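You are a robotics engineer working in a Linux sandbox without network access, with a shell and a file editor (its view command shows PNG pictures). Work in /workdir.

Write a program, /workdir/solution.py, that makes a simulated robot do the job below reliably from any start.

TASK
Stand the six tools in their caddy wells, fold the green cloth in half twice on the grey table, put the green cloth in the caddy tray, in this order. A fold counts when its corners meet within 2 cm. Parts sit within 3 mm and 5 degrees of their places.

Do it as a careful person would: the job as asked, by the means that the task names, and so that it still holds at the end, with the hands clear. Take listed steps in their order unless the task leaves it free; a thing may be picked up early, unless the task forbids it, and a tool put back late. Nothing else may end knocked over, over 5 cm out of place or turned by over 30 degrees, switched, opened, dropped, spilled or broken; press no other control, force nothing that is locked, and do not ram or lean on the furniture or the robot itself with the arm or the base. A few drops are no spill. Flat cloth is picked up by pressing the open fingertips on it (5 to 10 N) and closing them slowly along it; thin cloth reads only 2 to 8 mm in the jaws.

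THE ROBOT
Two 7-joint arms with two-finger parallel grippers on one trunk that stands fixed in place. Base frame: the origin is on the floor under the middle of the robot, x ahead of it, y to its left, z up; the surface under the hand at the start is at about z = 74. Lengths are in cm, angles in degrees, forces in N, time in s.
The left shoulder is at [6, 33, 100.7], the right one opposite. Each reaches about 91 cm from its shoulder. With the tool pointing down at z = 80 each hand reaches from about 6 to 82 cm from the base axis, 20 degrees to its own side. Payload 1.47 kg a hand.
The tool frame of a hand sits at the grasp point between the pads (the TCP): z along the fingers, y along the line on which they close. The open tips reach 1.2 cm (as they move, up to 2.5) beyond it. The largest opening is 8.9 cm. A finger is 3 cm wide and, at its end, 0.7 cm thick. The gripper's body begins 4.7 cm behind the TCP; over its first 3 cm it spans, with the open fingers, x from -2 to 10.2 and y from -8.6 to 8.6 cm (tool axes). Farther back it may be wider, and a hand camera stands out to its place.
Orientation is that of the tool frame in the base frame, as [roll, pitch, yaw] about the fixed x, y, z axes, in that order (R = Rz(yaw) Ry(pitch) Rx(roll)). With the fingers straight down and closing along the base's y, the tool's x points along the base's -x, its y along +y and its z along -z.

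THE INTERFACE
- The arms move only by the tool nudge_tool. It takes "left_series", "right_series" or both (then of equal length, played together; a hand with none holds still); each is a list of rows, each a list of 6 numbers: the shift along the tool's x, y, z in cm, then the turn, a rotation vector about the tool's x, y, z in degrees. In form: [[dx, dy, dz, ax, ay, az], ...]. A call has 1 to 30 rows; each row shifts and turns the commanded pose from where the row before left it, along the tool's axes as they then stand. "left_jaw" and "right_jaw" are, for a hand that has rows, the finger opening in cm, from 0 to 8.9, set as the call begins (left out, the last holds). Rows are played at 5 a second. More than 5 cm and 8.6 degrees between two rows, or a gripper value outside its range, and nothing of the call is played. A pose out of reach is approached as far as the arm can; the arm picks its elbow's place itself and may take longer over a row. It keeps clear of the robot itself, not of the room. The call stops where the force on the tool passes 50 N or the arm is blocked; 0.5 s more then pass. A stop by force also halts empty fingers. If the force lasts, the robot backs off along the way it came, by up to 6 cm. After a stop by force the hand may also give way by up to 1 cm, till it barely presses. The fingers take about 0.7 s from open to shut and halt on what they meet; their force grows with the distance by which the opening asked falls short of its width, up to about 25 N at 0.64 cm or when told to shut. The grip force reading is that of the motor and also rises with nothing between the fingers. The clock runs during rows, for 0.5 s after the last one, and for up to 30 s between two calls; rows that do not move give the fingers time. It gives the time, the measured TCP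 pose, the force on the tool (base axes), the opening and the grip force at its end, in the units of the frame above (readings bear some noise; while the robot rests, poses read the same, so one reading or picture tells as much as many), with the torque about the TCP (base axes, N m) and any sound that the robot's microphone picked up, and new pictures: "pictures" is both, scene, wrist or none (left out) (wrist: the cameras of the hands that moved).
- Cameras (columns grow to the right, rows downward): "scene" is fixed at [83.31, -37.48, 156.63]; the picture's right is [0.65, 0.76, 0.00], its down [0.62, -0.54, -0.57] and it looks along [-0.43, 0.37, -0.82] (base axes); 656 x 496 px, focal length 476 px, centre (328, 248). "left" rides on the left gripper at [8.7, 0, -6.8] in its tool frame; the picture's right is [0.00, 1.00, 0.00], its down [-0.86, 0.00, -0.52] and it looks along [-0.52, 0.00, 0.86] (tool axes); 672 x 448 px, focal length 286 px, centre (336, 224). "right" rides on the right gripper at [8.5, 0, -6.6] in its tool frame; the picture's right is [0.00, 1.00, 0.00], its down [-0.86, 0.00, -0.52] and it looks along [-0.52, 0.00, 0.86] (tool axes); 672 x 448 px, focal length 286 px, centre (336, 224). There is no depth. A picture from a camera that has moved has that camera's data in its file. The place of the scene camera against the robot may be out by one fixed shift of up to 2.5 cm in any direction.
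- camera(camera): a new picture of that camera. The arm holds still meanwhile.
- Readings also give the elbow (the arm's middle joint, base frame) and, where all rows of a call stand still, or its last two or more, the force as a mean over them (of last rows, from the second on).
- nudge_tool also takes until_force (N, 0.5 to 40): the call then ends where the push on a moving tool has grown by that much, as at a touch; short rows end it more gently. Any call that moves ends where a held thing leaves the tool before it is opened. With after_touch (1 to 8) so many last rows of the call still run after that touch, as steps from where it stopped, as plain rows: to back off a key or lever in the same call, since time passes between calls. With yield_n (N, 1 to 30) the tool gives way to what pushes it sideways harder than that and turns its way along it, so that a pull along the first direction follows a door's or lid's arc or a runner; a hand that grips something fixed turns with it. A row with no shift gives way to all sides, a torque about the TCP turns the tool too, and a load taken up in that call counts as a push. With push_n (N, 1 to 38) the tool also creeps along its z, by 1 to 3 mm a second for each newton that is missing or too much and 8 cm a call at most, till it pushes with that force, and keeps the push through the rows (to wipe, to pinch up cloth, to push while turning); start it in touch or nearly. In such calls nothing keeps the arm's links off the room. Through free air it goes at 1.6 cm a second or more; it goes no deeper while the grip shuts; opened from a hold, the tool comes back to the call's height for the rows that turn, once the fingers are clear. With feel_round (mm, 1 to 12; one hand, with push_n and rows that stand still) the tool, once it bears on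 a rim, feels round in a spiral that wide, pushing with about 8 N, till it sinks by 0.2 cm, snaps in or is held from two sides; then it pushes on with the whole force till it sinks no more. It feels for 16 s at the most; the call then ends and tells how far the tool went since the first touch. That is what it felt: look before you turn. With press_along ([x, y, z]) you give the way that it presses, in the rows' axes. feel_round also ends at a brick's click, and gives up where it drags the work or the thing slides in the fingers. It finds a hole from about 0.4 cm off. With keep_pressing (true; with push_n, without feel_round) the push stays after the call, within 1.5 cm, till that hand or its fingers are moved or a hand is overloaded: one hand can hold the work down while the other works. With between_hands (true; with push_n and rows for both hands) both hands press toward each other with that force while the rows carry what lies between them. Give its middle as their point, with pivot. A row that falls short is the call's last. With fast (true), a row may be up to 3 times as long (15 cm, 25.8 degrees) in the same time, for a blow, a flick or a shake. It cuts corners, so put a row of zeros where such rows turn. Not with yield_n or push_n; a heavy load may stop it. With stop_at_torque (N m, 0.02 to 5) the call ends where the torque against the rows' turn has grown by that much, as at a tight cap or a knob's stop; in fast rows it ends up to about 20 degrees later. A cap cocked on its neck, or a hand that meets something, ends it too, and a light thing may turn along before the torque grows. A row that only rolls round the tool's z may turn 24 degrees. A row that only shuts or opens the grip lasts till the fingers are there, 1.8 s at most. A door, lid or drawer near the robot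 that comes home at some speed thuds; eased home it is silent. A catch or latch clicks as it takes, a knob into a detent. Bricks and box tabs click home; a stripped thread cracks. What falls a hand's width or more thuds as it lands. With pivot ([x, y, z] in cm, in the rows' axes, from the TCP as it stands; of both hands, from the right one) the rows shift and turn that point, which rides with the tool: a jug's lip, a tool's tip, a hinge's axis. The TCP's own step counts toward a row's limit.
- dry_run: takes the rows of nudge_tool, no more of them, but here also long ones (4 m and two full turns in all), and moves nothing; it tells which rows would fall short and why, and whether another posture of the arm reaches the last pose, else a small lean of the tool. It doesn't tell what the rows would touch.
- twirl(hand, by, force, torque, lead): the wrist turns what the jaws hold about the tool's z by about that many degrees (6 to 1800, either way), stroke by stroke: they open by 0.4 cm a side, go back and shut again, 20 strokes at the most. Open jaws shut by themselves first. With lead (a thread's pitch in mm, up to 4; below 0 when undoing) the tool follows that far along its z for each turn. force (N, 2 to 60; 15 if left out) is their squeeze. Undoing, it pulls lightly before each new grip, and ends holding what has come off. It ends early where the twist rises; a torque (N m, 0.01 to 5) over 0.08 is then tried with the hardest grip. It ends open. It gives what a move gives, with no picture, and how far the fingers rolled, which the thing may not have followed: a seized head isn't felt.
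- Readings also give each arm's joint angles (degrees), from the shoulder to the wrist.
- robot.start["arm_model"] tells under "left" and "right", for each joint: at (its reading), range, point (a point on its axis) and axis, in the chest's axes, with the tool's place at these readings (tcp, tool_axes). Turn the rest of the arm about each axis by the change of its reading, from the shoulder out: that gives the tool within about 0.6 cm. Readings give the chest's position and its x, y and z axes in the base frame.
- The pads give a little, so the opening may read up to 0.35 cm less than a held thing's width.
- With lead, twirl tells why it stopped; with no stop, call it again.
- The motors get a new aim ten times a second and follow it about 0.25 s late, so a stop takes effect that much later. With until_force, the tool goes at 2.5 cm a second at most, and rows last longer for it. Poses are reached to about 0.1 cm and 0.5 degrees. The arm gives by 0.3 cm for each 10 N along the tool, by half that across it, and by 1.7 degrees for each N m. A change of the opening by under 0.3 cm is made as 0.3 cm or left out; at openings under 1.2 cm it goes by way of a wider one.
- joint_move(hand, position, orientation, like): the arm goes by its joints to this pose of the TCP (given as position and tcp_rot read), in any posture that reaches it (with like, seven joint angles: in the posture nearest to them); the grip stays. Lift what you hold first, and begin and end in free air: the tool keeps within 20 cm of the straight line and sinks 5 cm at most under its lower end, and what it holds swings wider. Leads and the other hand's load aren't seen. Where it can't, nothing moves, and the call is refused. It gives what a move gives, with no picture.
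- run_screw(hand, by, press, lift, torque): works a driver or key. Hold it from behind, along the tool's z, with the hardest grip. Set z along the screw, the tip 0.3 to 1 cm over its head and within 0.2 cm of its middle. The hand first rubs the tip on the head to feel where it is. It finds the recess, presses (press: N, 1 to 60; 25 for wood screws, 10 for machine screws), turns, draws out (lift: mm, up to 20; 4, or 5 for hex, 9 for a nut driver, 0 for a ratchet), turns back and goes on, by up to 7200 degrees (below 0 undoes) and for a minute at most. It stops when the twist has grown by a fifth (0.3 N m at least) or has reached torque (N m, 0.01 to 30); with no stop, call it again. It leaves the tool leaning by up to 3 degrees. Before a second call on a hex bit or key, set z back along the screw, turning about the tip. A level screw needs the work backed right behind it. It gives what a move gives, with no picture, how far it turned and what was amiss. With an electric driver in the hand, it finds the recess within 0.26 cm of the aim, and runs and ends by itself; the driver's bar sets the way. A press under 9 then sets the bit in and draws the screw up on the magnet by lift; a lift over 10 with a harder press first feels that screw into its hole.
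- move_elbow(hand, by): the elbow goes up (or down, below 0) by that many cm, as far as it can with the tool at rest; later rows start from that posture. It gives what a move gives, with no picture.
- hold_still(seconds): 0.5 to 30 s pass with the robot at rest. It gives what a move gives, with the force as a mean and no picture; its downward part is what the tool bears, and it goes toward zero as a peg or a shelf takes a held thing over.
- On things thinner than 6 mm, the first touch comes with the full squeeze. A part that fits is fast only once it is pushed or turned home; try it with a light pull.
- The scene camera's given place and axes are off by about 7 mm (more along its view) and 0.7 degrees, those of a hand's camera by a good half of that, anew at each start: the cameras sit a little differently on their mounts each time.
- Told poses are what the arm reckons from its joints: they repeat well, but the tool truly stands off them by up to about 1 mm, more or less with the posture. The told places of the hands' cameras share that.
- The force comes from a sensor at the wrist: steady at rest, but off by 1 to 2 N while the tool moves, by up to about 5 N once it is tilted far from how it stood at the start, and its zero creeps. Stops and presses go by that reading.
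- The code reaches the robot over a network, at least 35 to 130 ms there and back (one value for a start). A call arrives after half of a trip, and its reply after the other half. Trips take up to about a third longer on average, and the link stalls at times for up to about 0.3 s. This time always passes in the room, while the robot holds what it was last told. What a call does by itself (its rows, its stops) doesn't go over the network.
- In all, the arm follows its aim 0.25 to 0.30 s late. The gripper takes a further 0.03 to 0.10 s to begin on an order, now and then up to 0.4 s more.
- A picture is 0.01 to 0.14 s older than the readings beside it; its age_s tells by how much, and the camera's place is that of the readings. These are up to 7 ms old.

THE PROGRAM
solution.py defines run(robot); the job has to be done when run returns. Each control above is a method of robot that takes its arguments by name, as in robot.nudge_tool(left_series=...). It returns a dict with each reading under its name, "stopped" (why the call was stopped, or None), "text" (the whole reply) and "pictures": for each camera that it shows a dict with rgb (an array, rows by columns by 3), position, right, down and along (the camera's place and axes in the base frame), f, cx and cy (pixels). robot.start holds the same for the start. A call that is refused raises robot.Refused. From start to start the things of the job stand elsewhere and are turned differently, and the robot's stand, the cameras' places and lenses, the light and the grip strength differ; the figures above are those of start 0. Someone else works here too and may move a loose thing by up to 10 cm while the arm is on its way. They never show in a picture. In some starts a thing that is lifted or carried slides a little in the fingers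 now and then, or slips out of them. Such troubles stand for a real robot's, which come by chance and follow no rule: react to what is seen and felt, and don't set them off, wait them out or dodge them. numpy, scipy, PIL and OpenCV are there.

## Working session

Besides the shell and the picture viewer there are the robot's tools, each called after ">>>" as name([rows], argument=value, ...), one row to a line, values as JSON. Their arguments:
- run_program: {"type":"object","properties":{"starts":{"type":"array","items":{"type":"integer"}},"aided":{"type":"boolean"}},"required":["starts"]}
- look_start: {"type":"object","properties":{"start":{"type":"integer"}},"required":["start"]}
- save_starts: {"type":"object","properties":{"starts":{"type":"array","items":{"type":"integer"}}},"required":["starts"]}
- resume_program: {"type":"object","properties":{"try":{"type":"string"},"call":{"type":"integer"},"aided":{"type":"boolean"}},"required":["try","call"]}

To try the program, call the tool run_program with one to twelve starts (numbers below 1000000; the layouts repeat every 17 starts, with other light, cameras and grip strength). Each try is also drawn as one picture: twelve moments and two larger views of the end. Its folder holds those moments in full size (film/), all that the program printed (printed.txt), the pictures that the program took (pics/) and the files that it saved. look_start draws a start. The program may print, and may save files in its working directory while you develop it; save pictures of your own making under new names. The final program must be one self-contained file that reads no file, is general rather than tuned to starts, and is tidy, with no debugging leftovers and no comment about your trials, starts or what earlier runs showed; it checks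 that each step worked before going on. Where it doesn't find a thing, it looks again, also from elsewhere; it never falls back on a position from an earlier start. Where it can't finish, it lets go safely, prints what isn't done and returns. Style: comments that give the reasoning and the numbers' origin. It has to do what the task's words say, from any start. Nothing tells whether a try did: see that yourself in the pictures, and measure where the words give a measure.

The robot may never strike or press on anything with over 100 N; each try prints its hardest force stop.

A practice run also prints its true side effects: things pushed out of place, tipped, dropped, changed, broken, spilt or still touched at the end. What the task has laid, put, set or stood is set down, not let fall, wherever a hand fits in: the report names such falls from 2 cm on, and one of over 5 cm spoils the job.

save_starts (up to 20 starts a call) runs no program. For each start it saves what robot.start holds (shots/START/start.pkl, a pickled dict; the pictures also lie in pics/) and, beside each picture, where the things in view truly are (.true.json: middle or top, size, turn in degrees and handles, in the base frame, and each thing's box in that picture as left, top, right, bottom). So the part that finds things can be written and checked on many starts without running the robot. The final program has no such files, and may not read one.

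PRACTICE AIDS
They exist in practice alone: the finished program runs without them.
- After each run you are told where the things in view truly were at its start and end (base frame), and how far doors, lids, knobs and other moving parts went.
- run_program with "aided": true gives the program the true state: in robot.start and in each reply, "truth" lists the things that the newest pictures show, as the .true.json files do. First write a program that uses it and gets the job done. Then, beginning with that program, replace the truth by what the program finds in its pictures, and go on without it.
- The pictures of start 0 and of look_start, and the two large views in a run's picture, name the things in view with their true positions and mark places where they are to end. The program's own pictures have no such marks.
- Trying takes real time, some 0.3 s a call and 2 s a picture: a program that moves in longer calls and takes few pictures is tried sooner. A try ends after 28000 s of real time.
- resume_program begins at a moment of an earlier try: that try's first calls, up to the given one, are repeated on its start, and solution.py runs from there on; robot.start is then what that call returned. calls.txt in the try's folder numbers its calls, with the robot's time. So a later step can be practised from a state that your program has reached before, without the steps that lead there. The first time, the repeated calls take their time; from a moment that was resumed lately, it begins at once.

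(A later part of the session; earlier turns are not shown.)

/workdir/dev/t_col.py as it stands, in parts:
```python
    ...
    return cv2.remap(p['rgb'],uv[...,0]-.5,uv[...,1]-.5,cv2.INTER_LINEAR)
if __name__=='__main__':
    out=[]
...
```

View /workdir/viz/a.png

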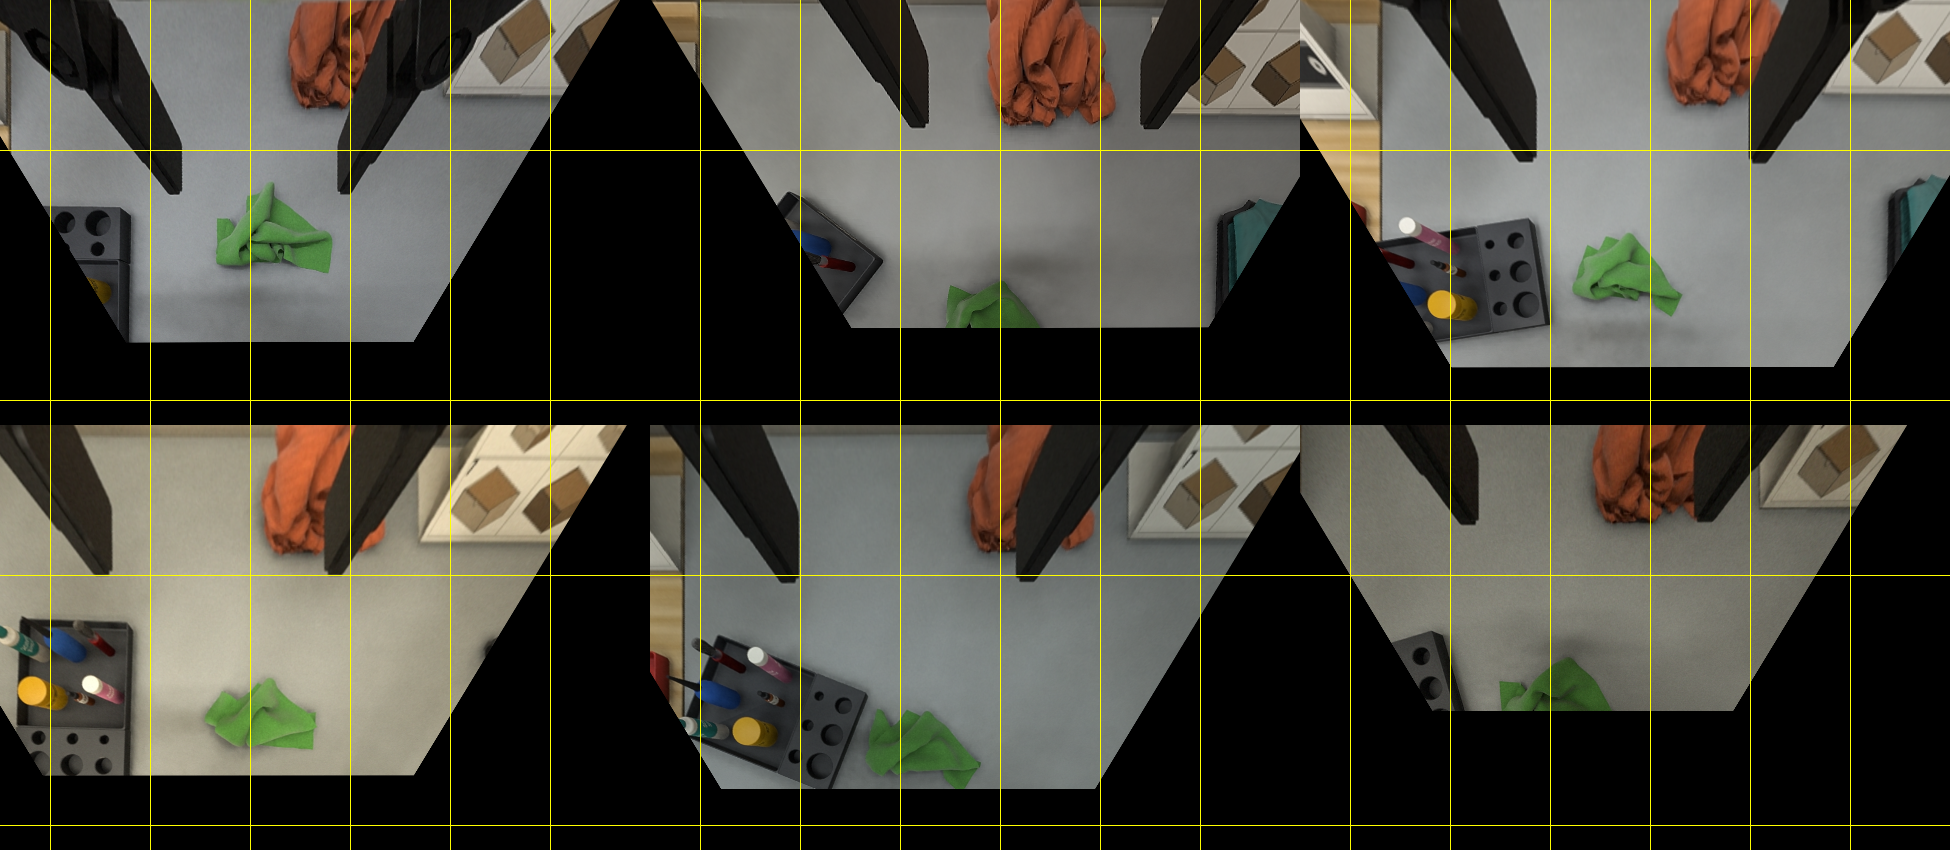

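```bash
cd /workdir; df -h . | tail -1; mkdir -p src; cat > src/motion.py <<'E'
import itertools

import cv2
import numpy as np
from scipy import ndimage
from scipy.optimize import least_squares
from scipy.spatial.transform import Rotation

# ---------------------------------------------------------------------------
# Moving the hands
#
# A pose is [x, y, z, yaw, lean_x, lean_y]: the place of the shut fingertips,
# the hand's turn about the vertical (0: camera toward the robot, fingers
# closing along y) and the degrees by which the fingers point toward +x and +y.
# ---------------------------------------------------------------------------

HANDS = ("left", "right")
SHOULDER = {"left": np.array([6.0, 33.0, 100.7]), "right": np.array([6.0, -33.0, 100.7])}
SIDE = {"left": 1, "right": -1}
TIP = 2.5    # the shut fingertips lie this far beyond the TCP
OPEN = 8.9   # the largest opening


class GiveUp(Exception):
    """A step can't be finished; the text says why."""


def unit(v):
    v = np.asarray(v, float)
    return v / (np.linalg.norm(v) + 1e-12)


def heading(v):
    return np.degrees(np.arctan2(v[1], v[0]))


def towards(degrees):
    return np.array([np.cos(np.radians(degrees)), np.sin(np.radians(degrees))])


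def across(v):
    """v turned a quarter to the left."""
    return np.array([-v[1], v[0]])


def wrap(degrees, period=360.0):
    return (degrees + period / 2) % period - period / 2


def dist(a, b):
    return float(np.linalg.norm(np.asarray(a) - np.asarray(b)))


def pose(xy, z, yaw, lean=(0.0, 0.0)):
    return np.array([xy[0], xy[1], z, yaw, lean[0], lean[1]], float)


def at_height(p, z):
    return pose(p, z, p[3], p[4:])


def axes(p):
    """The tool's axes (columns) at a pose."""
    lean = Rotation.from_rotvec([p[5], -p[4], 0.0], degrees=True)
    return (lean * Rotation.from_euler("z", p[3], degrees=True)).as_matrix() @ np.diag([-1.0, 1.0, -1.0])


def reach_left_over(hand, p):
    """How much farther (cm) the arm could stretch at this pose.

    From the arm model: the wrist joint lies 24.7 cm behind the TCP and 7.6 cm
    off the tool's axis, and comes at most 64.9 cm from the shoulder.
    """
    z = axes(p)[:, 2]
    to_shoulder = SHOULDER[hand] - (p[:3] - (TIP + 24.7) * z)
    along = to_shoulder @ z
    return 64.9 - np.hypot(along, np.linalg.norm(to_shoulder - along * z) - 7.6)


def free_yaw(hand, xy, yaw):
    """The yaw, give or take full turns, as the last joint can do it, and its room (degrees).

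    That joint is at its stop where the camera points back along the arm.
    """
    arm = heading(np.asarray(xy[:2]) - SHOULDER[hand][:2])
    turn = (SIDE[hand] * (yaw - arm)) % 360
    return arm + SIDE[hand] * turn, 180 - abs(turn - 180)


def in_reach(hand, p, spare=2.5):
    """The pose, leant away from the shoulder no more than the arm needs to get there."""
    outward = unit(p[:2] - SHOULDER[hand][:2])
    for lean in range(0, 42, 2):
        q = pose(p, p[2], p[3], p[4:] + lean * outward)
        if reach_left_over(hand, q) >= spare:
            break
    return q


class Arms:
    """Both arms, moved by poses in the base frame."""

    def __init__(self, robot):
        self.robot = robot
        self.reading = robot.start

    def call(self, control, **arguments):
        self.reading = getattr(self.robot, control)(**arguments)
        return self.reading

    def tool_axes(self, hand):
        return Rotation.from_euler("xyz", self.reading[hand + "_tcp_rot"], degrees=True).as_matrix()

    def tcp(self, hand):
        return np.array(self.reading[hand + "_position"], float)

    def gap(self, hand):
        return self.reading[hand + "_finger_gap"]

    def force(self, hand):
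        return np.array(self.reading[hand + "_force"], float)

    def pose(self, hand):
        R = self.tool_axes(hand)
        lean = unit(R[:2, 2]) * np.degrees(np.arccos(np.clip(-R[2, 2], -1, 1)))
        upright = Rotation.from_rotvec([-lean[1], lean[0], 0.0], degrees=True).as_matrix() @ R
        # The last joint reads 180 less than the hand's turn against the arm, which tells the full turns.
        tip = self.tcp(hand) + TIP * R[:, 2]
        arm = heading(tip[:2] - SHOULDER[hand][:2])
        rough = arm + SIDE[hand] * (self.reading[hand + "_joint angles"][6] + 180)
        return pose(tip, tip[2], rough + wrap(heading(-upright[:2, 0]) - rough), lean)

    def move(self, step=4.0, turn=8.0, jaw=None, rest=0, look=False, **options):
        """Take the hands (left=, right=: a pose or a list of poses) along their ways together.

        A row is at most `step` cm and `turn` degrees long; `rest` rows stand
        still at the end. Returns whether the move ran to its end.
        """
        ways = {h: np.vstack([self.pose(h), options.pop(h)]) for h in HANDS if h in options}
        legs = np.max([self._leg_rows(way, step, turn) for way in ways.values()], axis=0)
        marks = np.r_[0.0, np.cumsum(np.maximum(legs, 1e-3))]
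        count = int(np.ceil(marks[-1]))
        times = np.linspace(0, marks[-1], count + 1)
        if step > 1.5 and "until_force" not in options:
            # A short first and last row keep held things from swinging and the arm from lagging.
            count += 1
            times = np.r_[0.0, (np.arange(1, count) - 0.5) / (count - 1), 1.0] * marks[-1]
        rows = {}
        for hand, way in ways.items():
            poses = np.column_stack([np.interp(times, marks, column) for column in way.T])
            rows[hand] = [self._row(a, b) for a, b in zip(poses, poses[1:])] + [[0.0] * 6] * rest
        for first in range(0, count + rest, 30):
            arguments = dict(options)
            for hand in rows:
                arguments[hand + "_series"] = rows[hand][first:first + 30]
                opening = jaw.get(hand) if isinstance(jaw, dict) else jaw
                if opening is not None and first == 0:
                    arguments[hand + "_jaw"] = float(opening)
            if look and first + 30 >= count + rest:
                arguments["pictures"] = "wrist"
            if self.call("nudge_tool", **arguments)["stopped"]:
                return False
        return True

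    def stay(self, hands, rows=1, jaw=None, **options):
        """Rows that stand still: for the fingers, for pressing or for a mean of the force."""
        for hand in hands:
            options[hand + "_series"] = [[0.0] * 6] * rows
            if jaw is not None:
                options[hand + "_jaw"] = float(jaw)
        return not self.call("nudge_tool", **options)["stopped"]

    @staticmethod
    def _leg_rows(way, step, turn):
        change = np.diff(way, axis=0)
        angle = np.abs(change[:, 3]) + np.linalg.norm(change[:, 4:], axis=1)
        return np.maximum(np.linalg.norm(change[:, :3], axis=1) / step, angle / turn)

    @staticmethod
    def _row(a, b):
        Ra, Rb = axes(a), axes(b)
        shift = Ra.T @ ((b[:3] - TIP * Rb[:, 2]) - (a[:3] - TIP * Ra[:, 2]))
        return [float(v) for v in np.r_[shift, Rotation.from_matrix(Ra.T @ Rb).as_rotvec(degrees=True)]]
E
cat > dev/logger.py <<'E'

import time as _time, pickle as _pickle
np.set_printoptions(precision=2, suppress=True, linewidth=200)
class Logged:
    """development only: logs every call, keeps the pictures"""
    def __init__(s, robot):
        s._r = robot; s.start = robot.start; s.Refused = robot.Refused; s.n = 0; s.tr = robot.start.get('truth', []); s.last = robot.start
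        s.t0 = _time.time()
    def truth(s, name):
        for t in s.tr:
            if t['name'] == name: return t
    def __getattr__(s, name):
        def f(**a):
            t = _time.time()
            r = getattr(s._r, name)(**a)
            s.n += 1
            if 'truth' in r: s.tr = r['truth']
            if 'left_position' in r: s.last = r
            hs = [h for h in ('left', 'right') if h + '_series' in a or a.get('hand') == h]
            o = ' '.join('%s=%s' % (k, v) for k, v in a.items() if not k.endswith('series') and k != 'pictures')
            st = (r.get('stopped') or '')
            st = 'TOUCH' if 'as much as was asked' in st else st[:90]
            print('  #%d %s w%.0f t%s %s %s' % (s.n, name[:5], _time.time() - s.t0, r.get('time_s'), o, st),
                  *['| %s %s %s F%s g%s %s j7 %s' % (h[0], np.round(Arms.pose(type('A', (Arms,), {'reading': r, '__init__': lambda s: None})(), h), 2).tolist(), len(a.get(h + '_series', [])), r.get(h + '_force'), r.get(h + '_finger_gap'), r.get(h + '_grip_force'), r[h + '_joint angles'][6]) for h in hs if h + '_position' in r])
            known = ('left_', 'right_', 'chest', 'time_s', 'left joints', 'right joints', 'stopped in')
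            for l in r['text'].split('\n'):
                if not l.startswith(known) and l != 'taken': print('      >', l[:260])
            if r.get('pictures'):
                d = {k: v for k, v in s.last.items() if k not in ('pictures', 'text')}
                d['truth'] = s.tr
                d['pictures'] = {c: {**p, 'rgb': cv2.imencode('.png', np.ascontiguousarray(p['rgb'][..., ::-1]))[1]} for c, p in r['pictures'].items()}
                _pickle.dump(d, open('r%03d.pkl' % s.n, 'wb'))
                c = s.truth('green cloth')
                if c: print('      cloth', c.get('own_corners'), c.get('lies_open'), c.get('top_z'))
            return r
        return f
E
cat > dev/p3.py <<'E'

TABLE = 74.0
def corners(R): return np.array(R.truth('green cloth')['own_corners'])
def pinch(A, P, opening=4.0):
    A.move(**{h: at_height(p, TABLE + 2) for h, p in P.items()}, jaw=opening)
    for h, p in P.items(): A.move(**{h: at_height(p, TABLE - 1)}, step=0.5, until_force=3)
    A.stay(list(P), 1, jaw=0, push_n=6)
def look(A, xy, z=112):
    A.move(right=pose(xy, z, -50 * 0 - 20, (-18, 6)), jaw=OPEN, pictures='both')
def stretch(A, upto):
    l, r = A.pose('left'), A.pose('right')
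    u = unit(r[:2] - l[:2])
    A.move(right=pose(l[:2] + u * upto, r[2], r[3], r[4:]), step=0.5, until_force=2)
    A.stay(HANDS, 2, pictures='both')
    print('STRETCH', dist(A.pose('left')[:3], A.pose('right')[:3]))
def run(robot):
    R = Logged(robot); A = Arms(R)
    C = corners(R); mid = np.array(R.truth('green cloth')['centre'])
    look(A, mid[:2] + [4, -3])
    a = C[2, :2]; inward = unit(mid[:2] - a)
    x = a + 5 * towards(heading(inward) + 25)
    yaw = free_yaw('right', x, -90)[0]
    A.move(right=pose(x, 86, yaw), jaw=4, pictures='wrist')
    pinch(A, {'right': pose(x, 0, yaw)})
    A.move(right=[pose(x, 95, yaw), pose((38, -30), 119, yaw)], rest=3)
    A.move(right=[pose((38, -30), 113, yaw), pose((38, -62), 84, yaw)], step=3, pictures='both')
    C = corners(R); i = int(np.argmax(C[:, 1])); c = C[i, :2]
    g = c + [0, -2]
    A.move(left=[at_height(A.pose('left'), 100), in_reach('left', pose(g, 95, 0)), in_reach('left', pose(g, 86, 0))], jaw=4, pictures='wrist')
    pinch(A, {'left': in_reach('left', pose(g, 74, 0))})
    A.move(left=in_reach('left', pose((46, -25), 106, 0)), right=pose((46, -56), 106, yaw))
    stretch(A, 43)
    l, r = A.pose('left'), A.pose('right'); r[1] += 1
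    A.move(left=[at_height(l, 100), in_reach('left', pose((28, l[1]), 77, 0))], right=[at_height(r, 100), pose((28, r[1]), 77, yaw)], step=3)
    A.stay(['right'], 1, jaw=4)
    A.move(right=[at_height(A.pose('right'), 90), pose((42, -50), 108, -60, (-8, 14))], jaw=OPEN, pictures='both')
    C = corners(R); k = max([(i + 1) % 4, (i + 3) % 4], key=lambda j: C[j, 0]); d = C[k, :2]
    g = d + [-1.5, 0]
    A.move(right=pose(g, 86, -90), jaw=4, pictures='wrist')
    pinch(A, {'right': pose(g, 0, -90)})
    A.move(right=pose((46, -47), 90, -90))
    A.move(left=in_reach('left', pose((50, -25), 111, 0)), right=pose((50, -48), 111, -90))
    stretch(A, 33)
    l, r = A.pose('left'), A.pose('right'); r[1] += 0.7
    A.move(left=[in_reach('left', pose((55, l[1]), 104, 0)), in_reach('left', pose((28, l[1]), 75.5, 0))], right=[pose((55, r[1]), 104, -90), pose((28, r[1]), 75.5, -90)], step=3, pictures='both')
    A.stay(HANDS, 1, jaw=4)
    A.move(left=[at_height(A.pose('left'), 100), pose((35, 0), 105, 20)], right=[at_height(A.pose('right'), 90), pose((44, -44), 114, -25, (-18, 6))], jaw=OPEN, pictures='both')
E
cat src/motion.py dev/logger.py dev/p3.py > solution.py
```

```text
/dev/vda        252G  1.5G   80G   2% /
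```

>>> run_program(starts=[0,2,7], aided=true)

```text
start 0: the program ran to its end; ended at 73 s after 28 calls; force stops 1, the hardest at 55 N; side effects: none; picture: runs/005_start0/film.png
truly, at the start (base frame, cm): putty pot middle [41.5, 10.2, 76.9], turned -91.0 degrees; lens fluid bottle middle [42.1, 17.2, 77.4], turned -91.0 degrees; air blower middle [32.6, 14.3, 79.8], turned -91.0 degrees; red lens brush middle [32.2, 20.8, 78.8], turned -91.0 degrees; screen spray middle [33.0, 7.6, 79.5], turned -91.0 degrees; swab tube middle [41.2, 22.5, 78.5], turned -91.0 degrees; green cloth middle [52.0, -23.1, 75.6], its own corners [[56.9, -13.6, 74.1], [49.6, -18.9, 74.1], [45.6, -36.6, 74.1], [61.5, -19.9, 74.1]], 27% lying open; grey table top [63.5, -37.2, 74.0], turned -90.0 degrees; caddy tray top [37.4, 14.8, 74.4], turned -91.0 degrees; cleaning caddy middle [42.4, 14.7, 75.2], turned -91.0 degrees; thumb nut middle [51.3, 44.2, 83.6], turned -90.0 degrees; scrap tray middle [53.5, 35.5, 75.2], turned -90.0 degrees; battery cell middle [51.3, 47.1, 78.1], turned -90.0 degrees; contact lid middle [51.3, 50.5, 82.2], turned -90.0 degrees; cell frame middle [51.3, 50.5, 81.0], turned -90.0 degrees; scorched cell middle [51.3, 49.4, 78.1], turned -90.0 degrees
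truly, at the end (base frame, cm): putty pot middle [41.5, 10.2, 76.9], turned -91.0 degrees; lens fluid bottle middle [42.1, 17.2, 77.4], turned -91.0 degrees; air blower middle [32.6, 14.3, 79.8], turned -91.0 degrees; red lens brush middle [32.2, 20.8, 78.8], turned -91.0 degrees; screen spray middle [33.0, 7.6, 79.5], turned -91.0 degrees; swab tube middle [41.2, 22.5, 78.5], turned -91.0 degrees; green cloth middle [36.0, -35.7, 74.7], its own corners [[20.7, -23.4, 73.7], [25.5, -39.6, 74.3], [51.9, -42.0, 74.3], [42.7, -27.6, 74.1]], 65% lying open; grey table top [63.5, -37.2, 74.0], turned -90.0 degrees; caddy tray top [37.4, 14.8, 74.4], turned -91.0 degrees; cleaning caddy middle [42.4, 14.7, 75.2], turned -91.0 degrees
ight_jaw=4.0  | r [41.82, -17.22, 75.97, -90.0, -0.1, 0.0] 4 F[-0.1, -0.3, -0.4] g3.96 0.1 j7 -37.2
  #20 nudge w141 t53.8 until_force=3 TOUCH | r [41.89, -17.29, 74.09, -90.0, 0.0, 0.1] 6 F[-0.2, -0.2, 0.9] g4.0 0.4 j7 -30.6
  #21 nudge w160 t56.1 push_n=6 right_jaw=0.0  | r [42.0, -17.26, 74.11, -89.9, -0.0, 0.3] 1 F[-0.2, 0.1, 5.0] g0.27 24.5 j7 -30.8
  #22 nudge w185 t58.8  stopped in row 10 (right hand): the arm was blocked; the commanded pose is now the measure | r [38.26, -37.81, 82.74, -85.06, -8.45, 2.59] 10 F[-5.8, 10.6, -3.8] g0.27 24.6 j7 -69.9
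      > stops so far: 1
  #23 nudge w201 t60.9  stopped in row 8 (right hand): the force on the tool passed its limit at 55 N (the reading | l [39.86, -28.95, 99.63, -3.87, 10.66, -18.61] 11 F[1.1, -7.4, 3.6] g0.32 25.0 j7 -121.2 | r [44.81, -40.71, 99.64, -87.02, -3.25, 2.84] 11 F[-1.6, 8.9, 0.0] g0.27 25.1 j7 -75.9
      > stops so far: 2, the hardest at 55 N
  #24 nudge w208 t62.0 until_force=2 TOUCH | r [44.85, -40.7, 99.51, -86.91, -3.46, 3.02] 30 F[-0.8, 4.2, 0.0] g0.27 25.2 j7 -76.1
      > stops so far: 2, the hardest at 55 N
  #25 nudge w215 t63.0   | l [39.64, -29.33, 99.17, -4.59, 10.31, -19.03] 2 F[0.9, -4.4, -0.1] g0.27 24.9 j7 -121.8 | r [44.75, -40.74, 99.6, -86.93, -3.33, 2.43] 2 F[-0.7, 4.4, -0.3] g0.27 24.9 j7 -75.9
      > stops so far: 2, the hardest at 55 N
      cloth [[39.6, -29.3, 99.1], [44.7, -40.4, 100.1], [50.9, -45.8, 74.1], [33.2, -28.2, 74.1]] 0.15 102.4
STRETCH 12.514824992279936
  #26 nudge w249 t67.8   | l [26.73, -29.41, 75.8, -0.67, 2.57, -3.03] 20 F[-18.9, 13.5, 7.0] g0.27 25.2 j7 -105.3 | r [28.85, -41.02, 75.53, -94.18, -2.11, 1.26] 20 F[19.3, -13.5, -6.8] g0.24 24.8 j7 -63.5
      > stops so far: 2, the hardest at 55 N
      cloth [[26.6, -29.4, 75.8], [28.9, -40.6, 76.0], [53.4, -43.6, 74.3], [42.7, -27.6, 74.1]] 0.51 78.3
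  #27 nudge w257 t69.1 left_jaw=4.0 right_jaw=4.0  | l [26.76, -29.32, 75.75, -0.85, 2.46, -2.44] 1 F[-19.3, 15.3, 7.4] g3.96 0.2 j7 -105.4 | r [28.81, -41.12, 75.52, -94.39, -2.24, 0.87] 1 F[19.6, -15.1, -7.4] g3.96 0.1 j7 -63.0
      > stops so far: 2, the hardest at 55 N
  #28 nudge w273 t73.4 left_jaw=8.9 right_jaw=8.9  | l [37.06, -0.87, 105.7, 21.15, -2.78, 2.46] 18 F[0.0, 0.3, 0.0] g8.84 0.1 j7 -111.6 | r [41.85, -41.39, 114.5, -20.78, -16.1, 3.82] 18 F[0.1, 0.0, -0.3] g8.87 0.1 j7 -141.2
      > stops so far: 2, the hardest at 55 N
      cloth [[20.7, -23.4, 73.7], [25.5, -39.6, 74.3], [51.9, -42.0, 74.3], [42.7, -27.6, 74.1]] 0.65 77.1

start 2: the program ran to its end; ended at 84 s after 28 calls; force stops 1, the hardest at 50 N; side effects: none; picture: runs/005_start2/film.png
truly, at the start (base frame, cm): putty pot middle [38.2, 14.7, 76.9], turned 87.0 degrees; lens fluid bottle middle [37.2, 7.7, 77.4], turned 87.0 degrees; air blower middle [46.9, 10.1, 79.8], turned 87.0 degrees; red lens brush middle [47.0, 3.6, 78.8], turned 87.0 degrees; screen spray middle [46.8, 16.8, 79.5], turned 87.0 degrees; swab tube middle [37.9, 2.4, 78.5], turned 87.0 degrees; green cloth middle [44.5, -22.7, 75.7], its own corners [[51.0, -13.9, 74.2], [42.4, -20.2, 74.1], [34.7, -29.7, 74.1], [54.2, -20.1, 74.1]], 25% lying open; grey table top [58.5, -42.2, 74.0], turned -90.0 degrees; caddy tray top [42.1, 9.9, 74.4], turned 87.0 degrees; cleaning caddy middle [37.1, 10.2, 75.2], turned 87.0 degrees; thumb nut middle [46.3, 39.2, 83.6], turned -90.0 degrees; scrap tray middle [48.5, 30.5, 75.2], turned -90.0 degrees; contact lid middle [46.3, 45.5, 82.2], turned -90.0 degrees; battery cell middle [46.3, 42.1, 78.1], turned -90.0 degrees; cell frame middle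 [46.3, 45.5, 81.0], turned -90.0 degrees
truly, at the end (base frame, cm): putty pot middle [38.2, 14.7, 76.9], turned 87.0 degrees; lens fluid bottle middle [37.2, 7.7, 77.4], turned 87.0 degrees; air blower middle [46.9, 10.1, 79.8], turned 87.0 degrees; red lens brush middle [47.0, 3.6, 78.8], turned 87.0 degrees; screen spray middle [46.8, 16.8, 79.5], turned 87.0 degrees; swab tube middle [37.9, 2.4, 78.5], turned 87.0 degrees; green cloth middle [29.7, -59.7, 75.2], its own corners [[41.7, -49.0, 75.3], [34.5, -62.2, 74.4], [38.8, -61.9, 74.1], [24.0, -57.7, 78.2]], 26% lying open; grey table top [58.5, -42.2, 74.0], turned -90.0 degrees; caddy tray top [42.1, 9.9, 74.4], turned 87.0 degrees; cleaning caddy middle [37.1, 10.2, 75.2], turned 87.0 degrees
9, 0.1, -0.1] 4 F[-0.3, -0.1, -0.2] g4.03 0.1 j7 -84.6
      > stops so far: 1, the hardest at 50 N
  #20 nudge w152 t56.5 until_force=3 TOUCH | r [45.15, -20.03, 74.15, -89.9, 0.0, -0.2] 7 F[-0.2, 0.0, 1.6] g4.03 0.4 j7 -77.6
      > stops so far: 1, the hardest at 50 N
  #21 nudge w189 t62.2 push_n=6 right_jaw=0.0  | r [45.15, -20.06, 74.23, -90.0, -0.0, -0.1] 1 F[-0.8, -0.8, 6.7] g0.29 11.9 j7 -77.6
      > stops so far: 1, the hardest at 50 N
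  #22 nudge w210 t64.6  stopped in row 9 (left hand): the held thing left the tool; the commanded pose is now the  | r [46.03, -47.08, 89.62, -89.9, -0.3, 0.3] 9 F[-0.1, -0.2, -0.5] g0.23 28.2 j7 -106.0
      > stops so far: 1, the hardest at 50 N
  #23 nudge w227 t67.7   | l [50.01, -24.99, 110.9, -0.0, 16.63, -22.27] 12 F[-0.3, 0.0, -0.7] g0.0 22.7 j7 -131.2 | r [49.97, -47.98, 110.98, -89.9, -0.0, 0.2] 12 F[-0.3, 0.1, -0.6] g0.23 28.0 j7 -108.4
      > stops so far: 1, the hardest at 50 N
  #24 nudge w256 t72.6 until_force=2  | r [50.01, -58.05, 111.03, -89.9, -0.0, 0.2] 21 F[-0.3, 0.1, -0.4] g0.23 27.7 j7 -124.4
      > stops so far: 1, the hardest at 50 N
  #25 nudge w263 t73.7   | l [49.97, -25.03, 110.99, 0.06, 16.76, -22.34] 2 F[-0.2, -0.2, -0.1] g0.0 22.4 j7 -131.1 | r [50.01, -58.02, 111.02, -89.9, -0.0, 0.2] 2 F[-0.3, -0.1, -0.3] g0.23 27.8 j7 -124.4
      > stops so far: 1, the hardest at 50 N
      cloth [[47.9, -53.6, 88.6], [49.2, -64.4, 99.6], [49.1, -63.7, 96.8], [50.0, -58.5, 112.7]] 0.1 114.7
STRETCH 32.99450384064701
  #26 nudge w292 t78.0   | l [28.09, -24.96, 75.45, 0.0, 0.0, -0.2] 17 F[-0.2, -0.2, 0.1] g0.0 23.1 j7 -117.3 | r [27.92, -57.48, 75.47, -90.0, -0.0, -0.3] 17 F[-0.2, -0.1, 0.3] g0.23 28.2 j7 -130.3
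      > stops so far: 1, the hardest at 50 N
      cloth [[45.9, -50.4, 75.1], [37.3, -62.9, 74.5], [39.8, -63.0, 74.1], [27.9, -58.0, 77.2]] 0.24 79.2
  #27 nudge w300 t79.3 left_jaw=4.0 right_jaw=4.0  | l [28.13, -24.96, 75.46, 0.1, 0.0, -0.2] 1 F[-0.2, -0.1, 0.1] g4.0 0.0 j7 -117.3 | r [27.93, -57.46, 75.47, -90.0, -0.0, -0.3] 1 F[-0.1, -0.2, -0.1] g4.03 0.1 j7 -130.3
      > stops so far: 1, the hardest at 50 N
  #28 nudge w312 t84.4 left_jaw=8.9 right_jaw=8.9  | l [34.92, -0.1, 105.06, 19.6, 0.31, 0.32] 18 F[-0.1, -0.2, 0.1] g8.89 0.0 j7 -108.7 | r [43.99, -44.16, 114.0, -25.15, -17.97, 6.2] 18 F[-0.2, 0.1, 0.2] g8.89 0.1 j7 -175.3
      > stops so far: 1, the hardest at 50 N
      cloth [[41.7, -49.0, 75.3], [34.5, -62.2, 74.4], [38.8, -61.9, 74.1], [24.0, -57.7, 78.2]] 0.26 78.7

start 7: the program ran to its end; ended at 71 s after 28 calls; force stops 0; side effects: none; picture: runs/005_start7/film.png
truly, at the start (base frame, cm): putty pot middle [45.5, 17.9, 76.9], turned 88.0 degrees; lens fluid bottle middle [44.7, 10.9, 77.4], turned 88.0 degrees; air blower middle [54.3, 13.5, 79.8], turned 88.0 degrees; red lens brush middle [54.6, 7.0, 78.8], turned 88.0 degrees; screen spray middle [54.1, 20.2, 79.5], turned 88.0 degrees; swab tube middle [45.5, 5.5, 78.5], turned 88.0 degrees; green cloth middle [40.6, -21.8, 76.0], its own corners [[46.8, -15.1, 74.5], [37.4, -18.1, 74.1], [34.9, -33.4, 74.1], [48.5, -22.4, 74.1]], 22% lying open; grey table top [58.5, -32.2, 74.0], turned -90.0 degrees; caddy tray top [49.5, 13.2, 74.4], turned 88.0 degrees; cleaning caddy middle [44.5, 13.4, 75.2], turned 88.0 degrees; scrap tray middle [48.5, 40.5, 75.2], turned -90.0 degrees; thumb nut middle [46.3, 49.2, 83.6], turned -90.0 degrees; battery cell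 middle [46.3, 52.1, 78.1], turned -90.0 degrees; contact lid middle [46.3, 55.5, 82.2], turned -90.0 degrees; cell frame middle [46.3, 55.5, 81.0], turned -90.0 degrees
truly, at the end (base frame, cm): putty pot middle [45.5, 17.9, 76.9], turned 88.0 degrees; lens fluid bottle middle [44.7, 10.9, 77.4], turned 88.0 degrees; air blower middle [54.3, 13.5, 79.8], turned 88.0 degrees; red lens brush middle [54.6, 7.0, 78.8], turned 88.0 degrees; screen spray middle [54.1, 20.2, 79.5], turned 88.0 degrees; swab tube middle [45.5, 5.5, 78.5], turned 88.0 degrees; green cloth middle [38.4, -39.1, 74.2], its own corners [[23.9, -24.8, 76.7], [53.1, -23.7, 74.4], [54.2, -54.9, 74.2], [29.4, -48.3, 74.2]], 94% lying open; grey table top [58.5, -32.2, 74.0], turned -90.0 degrees; caddy tray top [49.5, 13.2, 74.4], turned 88.0 degrees; cleaning caddy middle [44.5, 13.4, 75.2], turned 88.0 degrees
.9
  #17 nudge w106 t43.9 right_jaw=8.9  | r [42.03, -50.16, 108.22, -60.16, -7.77, 14.33] 12 F[-0.5, -0.2, -0.8] g8.88 0.1 j7 -126.3
      cloth [[28.0, -25.2, 76.9], [41.5, -20.1, 74.1], [33.8, -32.5, 74.1], [47.6, -25.8, 75.7]] 0.26 79.3
  #18 nudge w113 t46.5 right_jaw=4.0  | r [46.01, -25.87, 85.94, -90.1, -0.0, -0.2] 10 F[0.2, -0.2, 0.2] g4.0 0.1 j7 -72.5
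      cloth [[28.1, -25.2, 76.9], [41.5, -20.1, 74.1], [33.8, -32.5, 74.1], [47.6, -25.8, 75.7]] 0.26 79.3
  #19 nudge w119 t48.2 right_jaw=4.0  | r [46.07, -25.79, 75.95, -89.9, -0.1, 0.2] 4 F[0.0, 0.0, 0.3] g4.0 0.0 j7 -94.6
  #20 nudge w126 t50.1 until_force=3 TOUCH | r [46.08, -25.73, 74.51, -89.9, -0.2, 0.2] 6 F[-0.2, 0.3, 1.8] g4.05 0.2 j7 -94.7
  #21 nudge w139 t52.8 push_n=6 right_jaw=0.0  | r [46.2, -25.7, 74.35, -90.0, 0.1, -0.0] 1 F[-1.5, 0.7, 7.1] g0.32 23.0 j7 -94.6
  #22 nudge w157 t55.0   | r [44.88, -46.15, 88.91, -89.78, -1.9, 1.29] 8 F[-15.1, 17.1, -7.6] g0.35 23.9 j7 -100.3
  #23 nudge w173 t57.9   | l [49.22, -25.66, 109.42, -1.34, 15.57, -20.93] 11 F[-0.4, -0.2, -0.4] g0.16 23.2 j7 -127.7 | r [50.37, -48.46, 112.01, -89.98, 1.7, -1.4] 11 F[0.1, 0.0, -0.1] g0.24 23.1 j7 -106.5
  #24 nudge w183 t59.6 until_force=2 TOUCH | r [50.37, -50.05, 112.05, -89.98, 1.7, -1.3] 21 F[-0.3, 1.7, 0.0] g0.24 22.6 j7 -110.1
  #25 nudge w190 t60.7   | l [49.14, -25.79, 109.37, -1.24, 15.6, -20.9] 2 F[0.2, -2.2, 0.0] g0.16 22.4 j7 -127.5 | r [50.38, -50.05, 111.99, -89.98, 1.7, -1.3] 2 F[-0.3, 1.7, 0.1] g0.24 23.4 j7 -110.0
      cloth [[48.0, -26.1, 108.4], [45.5, -28.1, 80.9], [49.5, -58.0, 84.9], [50.4, -49.9, 112.8]] 0.1 113.9
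STRETCH 24.42842886327653
  #26 nudge w212 t65.0   | l [28.0, -25.77, 75.42, 0.0, 0.2, 0.0] 18 F[-0.3, -0.1, -0.2] g0.16 23.1 j7 -108.7 | r [28.12, -49.2, 75.5, -90.2, 0.2, -0.0] 18 F[-0.2, 0.0, 0.2] g0.24 22.7 j7 -98.2
      cloth [[26.7, -25.8, 74.7], [53.1, -23.7, 74.4], [54.2, -54.9, 74.2], [28.2, -49.1, 76.3]] 0.86 77.4
  #27 nudge w218 t66.5 left_jaw=4.0 right_jaw=4.0  | l [28.01, -25.78, 75.46, -0.0, 0.2, -0.1] 1 F[-0.3, -0.2, -0.3] g3.97 0.1 j7 -108.7 | r [28.21, -49.3, 75.54, -90.1, 0.2, -0.0] 1 F[-0.1, 0.0, 0.4] g4.05 0.1 j7 -98.4
  #28 nudge w229 t70.8 left_jaw=8.9 right_jaw=8.9  | l [35.11, 0.06, 105.05, 19.7, -0.22, 0.03] 18 F[0.0, -0.5, -0.7] g8.88 0.1 j7 -111.5 | r [44.04, -43.97, 113.95, -25.03, -18.03, 6.08] 18 F[-1.0, -0.1, -0.4] g8.88 0.1 j7 -175.3
      cloth [[23.9, -24.8, 76.7], [53.1, -23.7, 74.4], [54.2, -54.9, 74.2], [29.4, -48.3, 74.2]] 0.94 76.7
```

```bash
cd /workdir; ls -l --time-style=full-iso runs/005_start*/printed.txt runs/005_start*/solution.py | cut -c40-; for s in 0 2 7; do echo == $s; grep -v "stops so far" runs/005_start$s/printed.txt | head -27 | tail -23| cut -c1-250; done
```

```text
25 14:29:10.078089383 +0000 runs/005_start0/printed.txt
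25 14:24:35.793724570 +0000 runs/005_start0/solution.py
25 14:29:47.619854204 +0000 runs/005_start2/printed.txt
25 14:24:34.098990837 +0000 runs/005_start2/solution.py
25 14:28:22.462444105 +0000 runs/005_start7/printed.txt
25 14:24:32.213230798 +0000 runs/005_start7/solution.py
== 0
  #3 nudge w11 t8.7 right_jaw=4.0  | r [45.63, -31.59, 76.05, -90.1, -0.3, 0.1] 4 F[0.4, -0.2, 0.1] g4.05 0.0 j7 -107.0
  #4 nudge w15 t10.7 until_force=3 TOUCH | r [45.7, -31.62, 74.08, -90.2, 0.2, -0.2] 7 F[0.0, 0.0, 0.5] g4.05 0.2 j7 -111.0
  #5 nudge w21 t12.3 push_n=6 right_jaw=0.0  | r [45.7, -31.61, 74.07, -90.2, 0.2, -0.2] 1 F[-0.1, -1.4, 5.4] g0.0 18.6 j7 -110.9
  #6 nudge w27 t16.4   | r [37.99, -30.14, 118.79, -90.1, -0.1, 0.1] 16 F[0.0, -0.1, -0.1] g0.0 18.5 j7 -64.5
  #7 nudge w34 t20.7   | r [38.06, -61.88, 84.05, -90.0, -0.1, 0.2] 18 F[0.1, 0.1, 0.0] g0.0 18.8 j7 -90.6
      cloth [[56.9, -13.6, 74.1], [49.6, -18.9, 74.1], [44.3, -36.7, 74.1], [61.5, -19.9, 74.1]] 0.28 79.1
  #8 nudge w38 t24.1 left_jaw=4.0  | l [56.9, -15.63, 85.99, -0.07, 2.8, -2.7] 13 F[0.1, 0.1, -0.2] g4.0 0.2 j7 -138.0
      cloth [[56.9, -13.6, 74.1], [49.6, -18.9, 74.1], [44.3, -36.7, 74.1], [61.5, -19.9, 74.1]] 0.28 79.1
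  #9 nudge w40 t25.6 left_jaw=4.0  | l [56.87, -15.57, 76.02, -0.02, 1.5, -1.6] 4 F[0.1, 0.0, 0.0] g4.0 0.0 j7 -137.8
  #10 nudge w44 t27.5 until_force=3 TOUCH | l [56.85, -15.55, 74.02, -0.02, 1.4, -1.5] 7 F[0.1, -0.1, -0.1] g4.0 0.0 j7 -137.9
  #11 nudge w50 t29.2 push_n=6 left_jaw=0.0  | l [56.96, -15.62, 74.0, -0.02, 1.5, -1.7] 1 F[-1.1, 1.5, 6.2] g0.24 24.7 j7 -137.9
  #12 nudge w65 t32.0   | l [45.97, -25.26, 105.43, 0.12, 10.14, -14.33] 10 F[0.3, 0.3, -0.1] g0.24 25.3 j7 -124.7 | r [45.97, -55.94, 106.04, -90.0, -0.1, 0.1] 10 F[-0.1, -0.1, -0.2] g0.0 18.4 j7 -90.8
  #13 nudge w83 t37.7 until_force=2  | r [45.98, -68.3, 106.0, -90.1, 0.0, 0.1] 25 F[0.0, -0.1, -0.2] g0.0 18.6 j7 -104.1
  #14 nudge w88 t38.8   | l [46.0, -25.25, 105.43, 0.12, 10.14, -14.33] 2 F[0.2, 0.3, -0.2] g0.24 25.1 j7 -124.7 | r [45.98, -68.27, 106.02, -90.0, -0.0, 0.1] 2 F[0.0, -0.1, -0.2] g0.0 18.5 j7 -104.1
      cloth [[46.1, -25.2, 105.4], [44.5, -18.9, 78.5], [46.1, -39.7, 74.1], [39.3, -26.1, 80.9]] 0.2 106.6
STRETCH 43.024240100675165
  #15 nudge w100 t42.2   | l [27.99, -25.22, 76.97, -0.2, 0.2, -0.0] 13 F[-0.2, 0.5, -0.2] g0.24 25.1 j7 -110.3 | r [27.97, -67.26, 77.0, -90.1, 0.0, 0.1] 13 F[0.1, -0.2, -0.3] g0.0 18.6 j7 -100.4
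  #16 nudge w104 t43.5 right_jaw=4.0  | r [27.99, -67.26, 77.0, -90.0, -0.0, 0.1] 1 F[-0.1, -0.2, -0.2] g4.0 0.0 j7 -100.4
  #17 nudge w114 t46.7 right_jaw=8.9  | r [42.05, -49.9, 107.93, -59.97, -8.23, 13.84] 12 F[-0.2, -0.1, -0.2] g8.87 0.0 j7 -117.8
      cloth [[28.2, -25.2, 77.0], [43.3, -17.3, 74.1], [46.1, -39.7, 74.1], [40.2, -24.5, 74.1]] 0.32 79.1
  #18 nudge w126 t49.6 right_jaw=4.0  | r [41.86, -17.35, 85.94, -90.0, 0.2, -0.2] 11 F[0.2, -0.2, -0.1] g3.96 0.0 j7 -55.5
      cloth [[28.2, -25.2, 77.0], [43.3, -17.3, 74.1], [46.1, -39.7, 74.1], [40.2, -24.5, 74.1]] 0.32 79.1
  #19 nudge w133 t51.7 right_jaw=4.0  | r [41.82, -17.22, 75.97, -90.0, -0.1, 0.0] 4 F[-0.1, -0.3, -0.4] g3.96 0.1 j7 -37.2
== 2
  #3 nudge w10 t6.9 right_jaw=4.0  | r [37.13, -25.38, 75.97, -90.3, -0.3, -0.1] 4 F[-0.6, 0.3, 0.0] g4.03 0.1 j7 -64.2
  #4 nudge w14 t8.8 until_force=3 TOUCH | r [37.29, -25.28, 74.04, -90.3, 0.2, -0.0] 6 F[0.5, 1.2, 3.2] g3.04 0.1 j7 -72.2
  #5 nudge w19 t9.7 push_n=6 right_jaw=0.0 stopped in row 1 (right hand): the force on the tool passed its limit at 50 N (the reading | r [37.25, -25.26, 74.08, -89.9, -0.0, 0.1] 1 F[-0.9, -0.7, 1.2] g2.29 0.0 j7 -72.8
  #6 nudge w23 t13.6   | r [37.99, -29.97, 119.0, -89.9, 0.1, -0.1] 16 F[-0.2, 0.1, -0.3] g2.29 0.0 j7 -65.3
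  #7 nudge w27 t17.9   | r [37.96, -61.91, 83.97, -89.9, 0.1, 0.0] 18 F[0.0, 0.6, 0.3] g2.29 0.1 j7 -92.0
      cloth [[51.0, -13.9, 74.2], [42.4, -20.2, 74.1], [34.7, -29.7, 74.1], [54.2, -20.1, 74.1]] 0.25 79.6
  #8 nudge w32 t21.2 left_jaw=4.0  | l [51.03, -15.89, 85.95, 0.1, -0.0, 0.1] 13 F[-0.2, 0.3, 0.0] g4.0 0.1 j7 -138.4
      cloth [[51.0, -13.9, 74.2], [42.4, -20.2, 74.1], [34.7, -29.7, 74.1], [54.2, -20.1, 74.1]] 0.25 79.6
  #9 nudge w33 t22.7 left_jaw=4.0  | l [50.98, -15.89, 76.01, 0.1, -0.0, 0.1] 4 F[0.0, -0.1, -0.3] g4.0 0.0 j7 -140.2
  #10 nudge w39 t24.8 until_force=3 TOUCH | l [50.96, -15.93, 73.9, 0.1, -0.0, 0.1] 7 F[-0.2, -0.3, 0.0] g4.0 0.0 j7 -140.2
  #11 nudge w61 t30.4 push_n=6 left_jaw=0.0  | l [51.12, -15.84, 73.95, -0.1, 0.2, -0.0] 1 F[-0.4, 2.5, 5.6] g0.31 5.2 j7 -140.3
  #12 nudge w73 t33.1   | l [45.91, -25.04, 105.74, 0.1, 9.94, -14.93] 10 F[-0.3, -0.3, -0.8] g0.31 5.0 j7 -128.7 | r [45.98, -55.96, 106.09, -89.9, 0.1, -0.1] 10 F[-0.4, 0.0, -0.2] g2.29 0.0 j7 -92.3
  #13 nudge w90 t38.8 until_force=2  | r [45.95, -68.03, 106.08, -89.9, 0.1, 0.0] 25 F[-0.1, 0.2, -0.3] g2.29 0.1 j7 -105.2
  #14 nudge w95 t39.9   | l [45.91, -25.04, 105.73, -0.0, 9.91, -14.95] 2 F[-0.1, 0.0, -0.4] g0.31 5.4 j7 -128.7 | r [45.95, -68.0, 106.09, -89.9, 0.1, -0.1] 2 F[0.1, 0.2, -0.2] g2.29 0.1 j7 -105.2
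      cloth [[45.7, -25.0, 105.7], [39.5, -16.5, 85.1], [34.4, -30.7, 74.1], [45.0, -20.7, 82.5]] 0.16 107.0
STRETCH 42.9641059722884
  #15 nudge w105 t43.3   | l [28.1, -25.0, 76.97, -0.2, 0.3, -0.2] 13 F[-0.1, -0.1, -0.2] g0.31 4.9 j7 -116.9 | r [28.01, -66.93, 76.99, -89.9, 0.1, -0.1] 13 F[-0.6, 0.0, 0.1] g2.29 0.1 j7 -101.2
  #16 nudge w109 t44.5 right_jaw=4.0  | r [28.01, -66.94, 76.98, -89.9, 0.1, -0.1] 1 F[-0.5, -0.1, -0.1] g4.0 0.0 j7 -101.2
  #17 nudge w122 t48.3 right_jaw=8.9  | r [42.09, -50.22, 107.92, -60.41, -8.06, 14.4] 12 F[-0.4, 0.2, -0.1] g8.84 0.0 j7 -119.5
      cloth [[27.9, -25.0, 77.0], [36.7, -17.1, 76.4], [34.5, -30.7, 74.1], [46.6, -20.1, 76.6]] 0.32 78.8
  #18 nudge w132 t51.4 right_jaw=4.0  | r [45.0, -20.14, 85.97, -90.0, -0.0, -0.2] 11 F[-0.4, 0.3, -0.3] g4.03 0.0 j7 -64.3
      cloth [[27.9, -24.9, 77.0], [36.7, -17.1, 76.4], [34.5, -30.7, 74.1], [46.6, -20.1, 76.6]] 0.32 78.8
  #19 nudge w139 t54.0 right_jaw=4.0  | r [45.23, -19.95, 76.14, -89.9, 0.1, -0.1] 4 F[-0.3, -0.1, -0.2] g4.03 0.1 j7 -84.6
== 7
  #3 nudge w10 t6.8 right_jaw=4.0  | r [34.98, -28.43, 75.96, -89.7, -0.3, -0.0] 4 F[0.0, 0.0, -0.1] g3.97 0.0 j7 -64.6
  #4 nudge w16 t8.6 until_force=3 TOUCH | r [35.02, -28.44, 74.05, -90.2, -0.2, 0.0] 6 F[-0.6, 0.1, 1.6] g3.97 0.2 j7 -68.1
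  #5 nudge w21 t9.9 push_n=6 right_jaw=0.0  | r [34.98, -28.43, 74.08, -90.2, -0.1, 0.1] 1 F[-1.1, -0.3, 4.5] g0.0 18.1 j7 -67.8
  #6 nudge w26 t13.8   | r [37.96, -29.9, 118.95, -89.7, 0.1, -0.1] 16 F[-0.3, 0.2, 0.1] g0.0 18.3 j7 -68.9
  #7 nudge w31 t18.0   | r [37.93, -61.96, 83.98, -90.2, -0.0, -0.1] 18 F[-0.1, 0.3, 0.2] g0.0 18.8 j7 -96.7
      cloth [[46.7, -15.1, 74.5], [37.4, -18.1, 74.1], [34.0, -33.3, 74.1], [48.5, -22.4, 74.1]] 0.23 80.5
  #8 nudge w36 t21.3 left_jaw=4.0  | l [46.69, -17.04, 86.01, -0.0, -0.1, -0.0] 13 F[-0.3, -0.3, -0.1] g3.97 0.0 j7 -129.7
      cloth [[46.7, -15.1, 74.5], [37.4, -18.1, 74.1], [34.0, -33.3, 74.1], [48.5, -22.4, 74.1]] 0.23 80.5
  #9 nudge w38 t22.8 left_jaw=4.0  | l [46.7, -17.16, 75.97, 0.0, -0.1, -0.0] 4 F[-0.5, -0.4, -0.3] g3.97 0.1 j7 -130.2
  #10 nudge w43 t24.6 until_force=3 TOUCH | l [46.72, -17.13, 74.08, 0.0, -0.1, -0.0] 6 F[-0.1, -0.4, 0.6] g3.97 0.2 j7 -130.0
  #11 nudge w50 t26.7 push_n=6 left_jaw=0.0  | l [46.88, -17.17, 74.08, 0.1, 0.2, -0.3] 1 F[0.9, -0.1, 6.0] g0.16 23.5 j7 -130.0
  #12 nudge w61 t29.5   | l [45.83, -25.13, 105.47, 0.05, 10.02, -14.25] 10 F[-0.1, -0.5, -0.1] g0.16 22.5 j7 -124.2 | r [45.97, -55.97, 106.03, -90.2, -0.0, -0.2] 10 F[0.0, 0.1, -0.1] g0.0 18.8 j7 -96.6
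  #13 nudge w77 t35.2 until_force=2  | r [46.06, -68.27, 105.98, -90.2, -0.0, -0.2] 25 F[-0.1, 0.3, 0.2] g0.0 18.9 j7 -108.1
  #14 nudge w82 t36.2   | l [45.84, -25.12, 105.47, 0.03, 10.11, -14.25] 2 F[-0.2, -0.5, -0.5] g0.16 22.6 j7 -124.2 | r [46.06, -68.25, 105.98, -90.2, -0.0, -0.2] 2 F[-0.2, 0.1, 0.4] g0.0 18.7 j7 -108.1
      cloth [[45.9, -25.1, 105.4], [38.4, -19.6, 78.1], [33.9, -32.7, 74.1], [47.3, -21.7, 80.2]] 0.14 106.8
STRETCH 43.13031091211318
  #15 nudge w93 t39.5   | l [28.12, -25.19, 76.98, -0.1, 0.1, -0.5] 13 F[0.4, -0.3, 0.2] g0.16 23.1 j7 -110.5 | r [27.96, -67.22, 77.05, -89.7, 0.0, -0.1] 13 F[0.3, 0.8, 0.4] g0.0 18.8 j7 -105.9
  #16 nudge w96 t40.8 right_jaw=4.0  | r [27.94, -67.22, 77.02, -89.7, -0.1, -0.1] 1 F[-0.2, 0.1, 0.1] g4.0 0.0 j7 -105.9
  #17 nudge w106 t43.9 right_jaw=8.9  | r [42.03, -50.16, 108.22, -60.16, -7.77, 14.33] 12 F[-0.5, -0.2, -0.8] g8.88 0.1 j7 -126.3
      cloth [[28.0, -25.2, 76.9], [41.5, -20.1, 74.1], [33.8, -32.5, 74.1], [47.6, -25.8, 75.7]] 0.26 79.3
  #18 nudge w113 t46.5 right_jaw=4.0  | r [46.01, -25.87, 85.94, -90.1, -0.0, -0.2] 10 F[0.2, -0.2, 0.2] g4.0 0.1 j7 -72.5
      cloth [[28.1, -25.2, 76.9], [41.5, -20.1, 74.1], [33.8, -32.5, 74.1], [47.6, -25.8, 75.7]] 0.26 79.3
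  #19 nudge w119 t48.2 right_jaw=4.0  | r [46.07, -25.79, 75.95, -89.9, -0.1, 0.2] 4 F[0.0, 0.0, 0.3] g4.0 0.0 j7 -94.6
```

```bash
cd /workdir; cat > dev/show.py <<'E'
import sys, pickle, glob, cv2, numpy as np
def load(f):
    d=pickle.load(open(f,'rb'))
    for p in d['pictures'].values():
        if p['rgb'].ndim==1: p['rgb']=np.ascontiguousarray(cv2.imdecode(p['rgb'],1)[...,::-1])
    return d
def grid(ims,cols,scale,out):
    h=max(i.shape[0] for i in ims); w=max(i.shape[1] for i in ims)
    rows=(len(ims)+cols-1)//cols
    S=np.zeros((rows*h,cols*w,3),np.uint8)
    for k,i in enumerate(ims): S[k//cols*h:k//cols*h+i.shape[0],k%cols*w:k%cols*w+i.shape[1]]=i
    cv2.imwrite(out,cv2.resize(S,None,fx=scale,fy=scale,interpolation=cv2.INTER_AREA if scale<1 else cv2.INTER_CUBIC))
if __name__=='__main__':
    # show.py cols scale run[:n,n,..[:cams]] ...
    cols,scale=int(sys.argv[1]),float(sys.argv[2]); ims=[]
    for a in sys.argv[3:]:
        parts=a.split(':')+['','']
        run=glob.glob('runs/'+parts[0])[0]
        fs=sorted(glob.glob(run+'/r[0-9]*.pkl'))
        if parts[1]:
            sel=set()
            for t in parts[1].split(','):
                lo,_,hi=t.partition('-'); sel|=set(range(int(lo),int(hi or lo)+1))
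            fs=[f for f in fs if int(f[-7:-4]) in sel]
        for f in fs:
            for c,p in load(f)['pictures'].items():
                if parts[2] and c[0] not in parts[2]: continue
                i=np.ascontiguousarray(p['rgb'][:448,:,::-1]); cv2.putText(i,run.split('/')[-1]+' '+f[-7:-4]+c[0],(5,24),0,0.8,(0,255,255),2); ims.append(i)
    grid(ims,cols,scale,'viz/a.png'); print(len(ims))
E
python3 dev/show.py 5 0.55 005_start0:1-18:rl 005_start2:1-18:rl 005_start7:1-18:rl
```

```text
24
```

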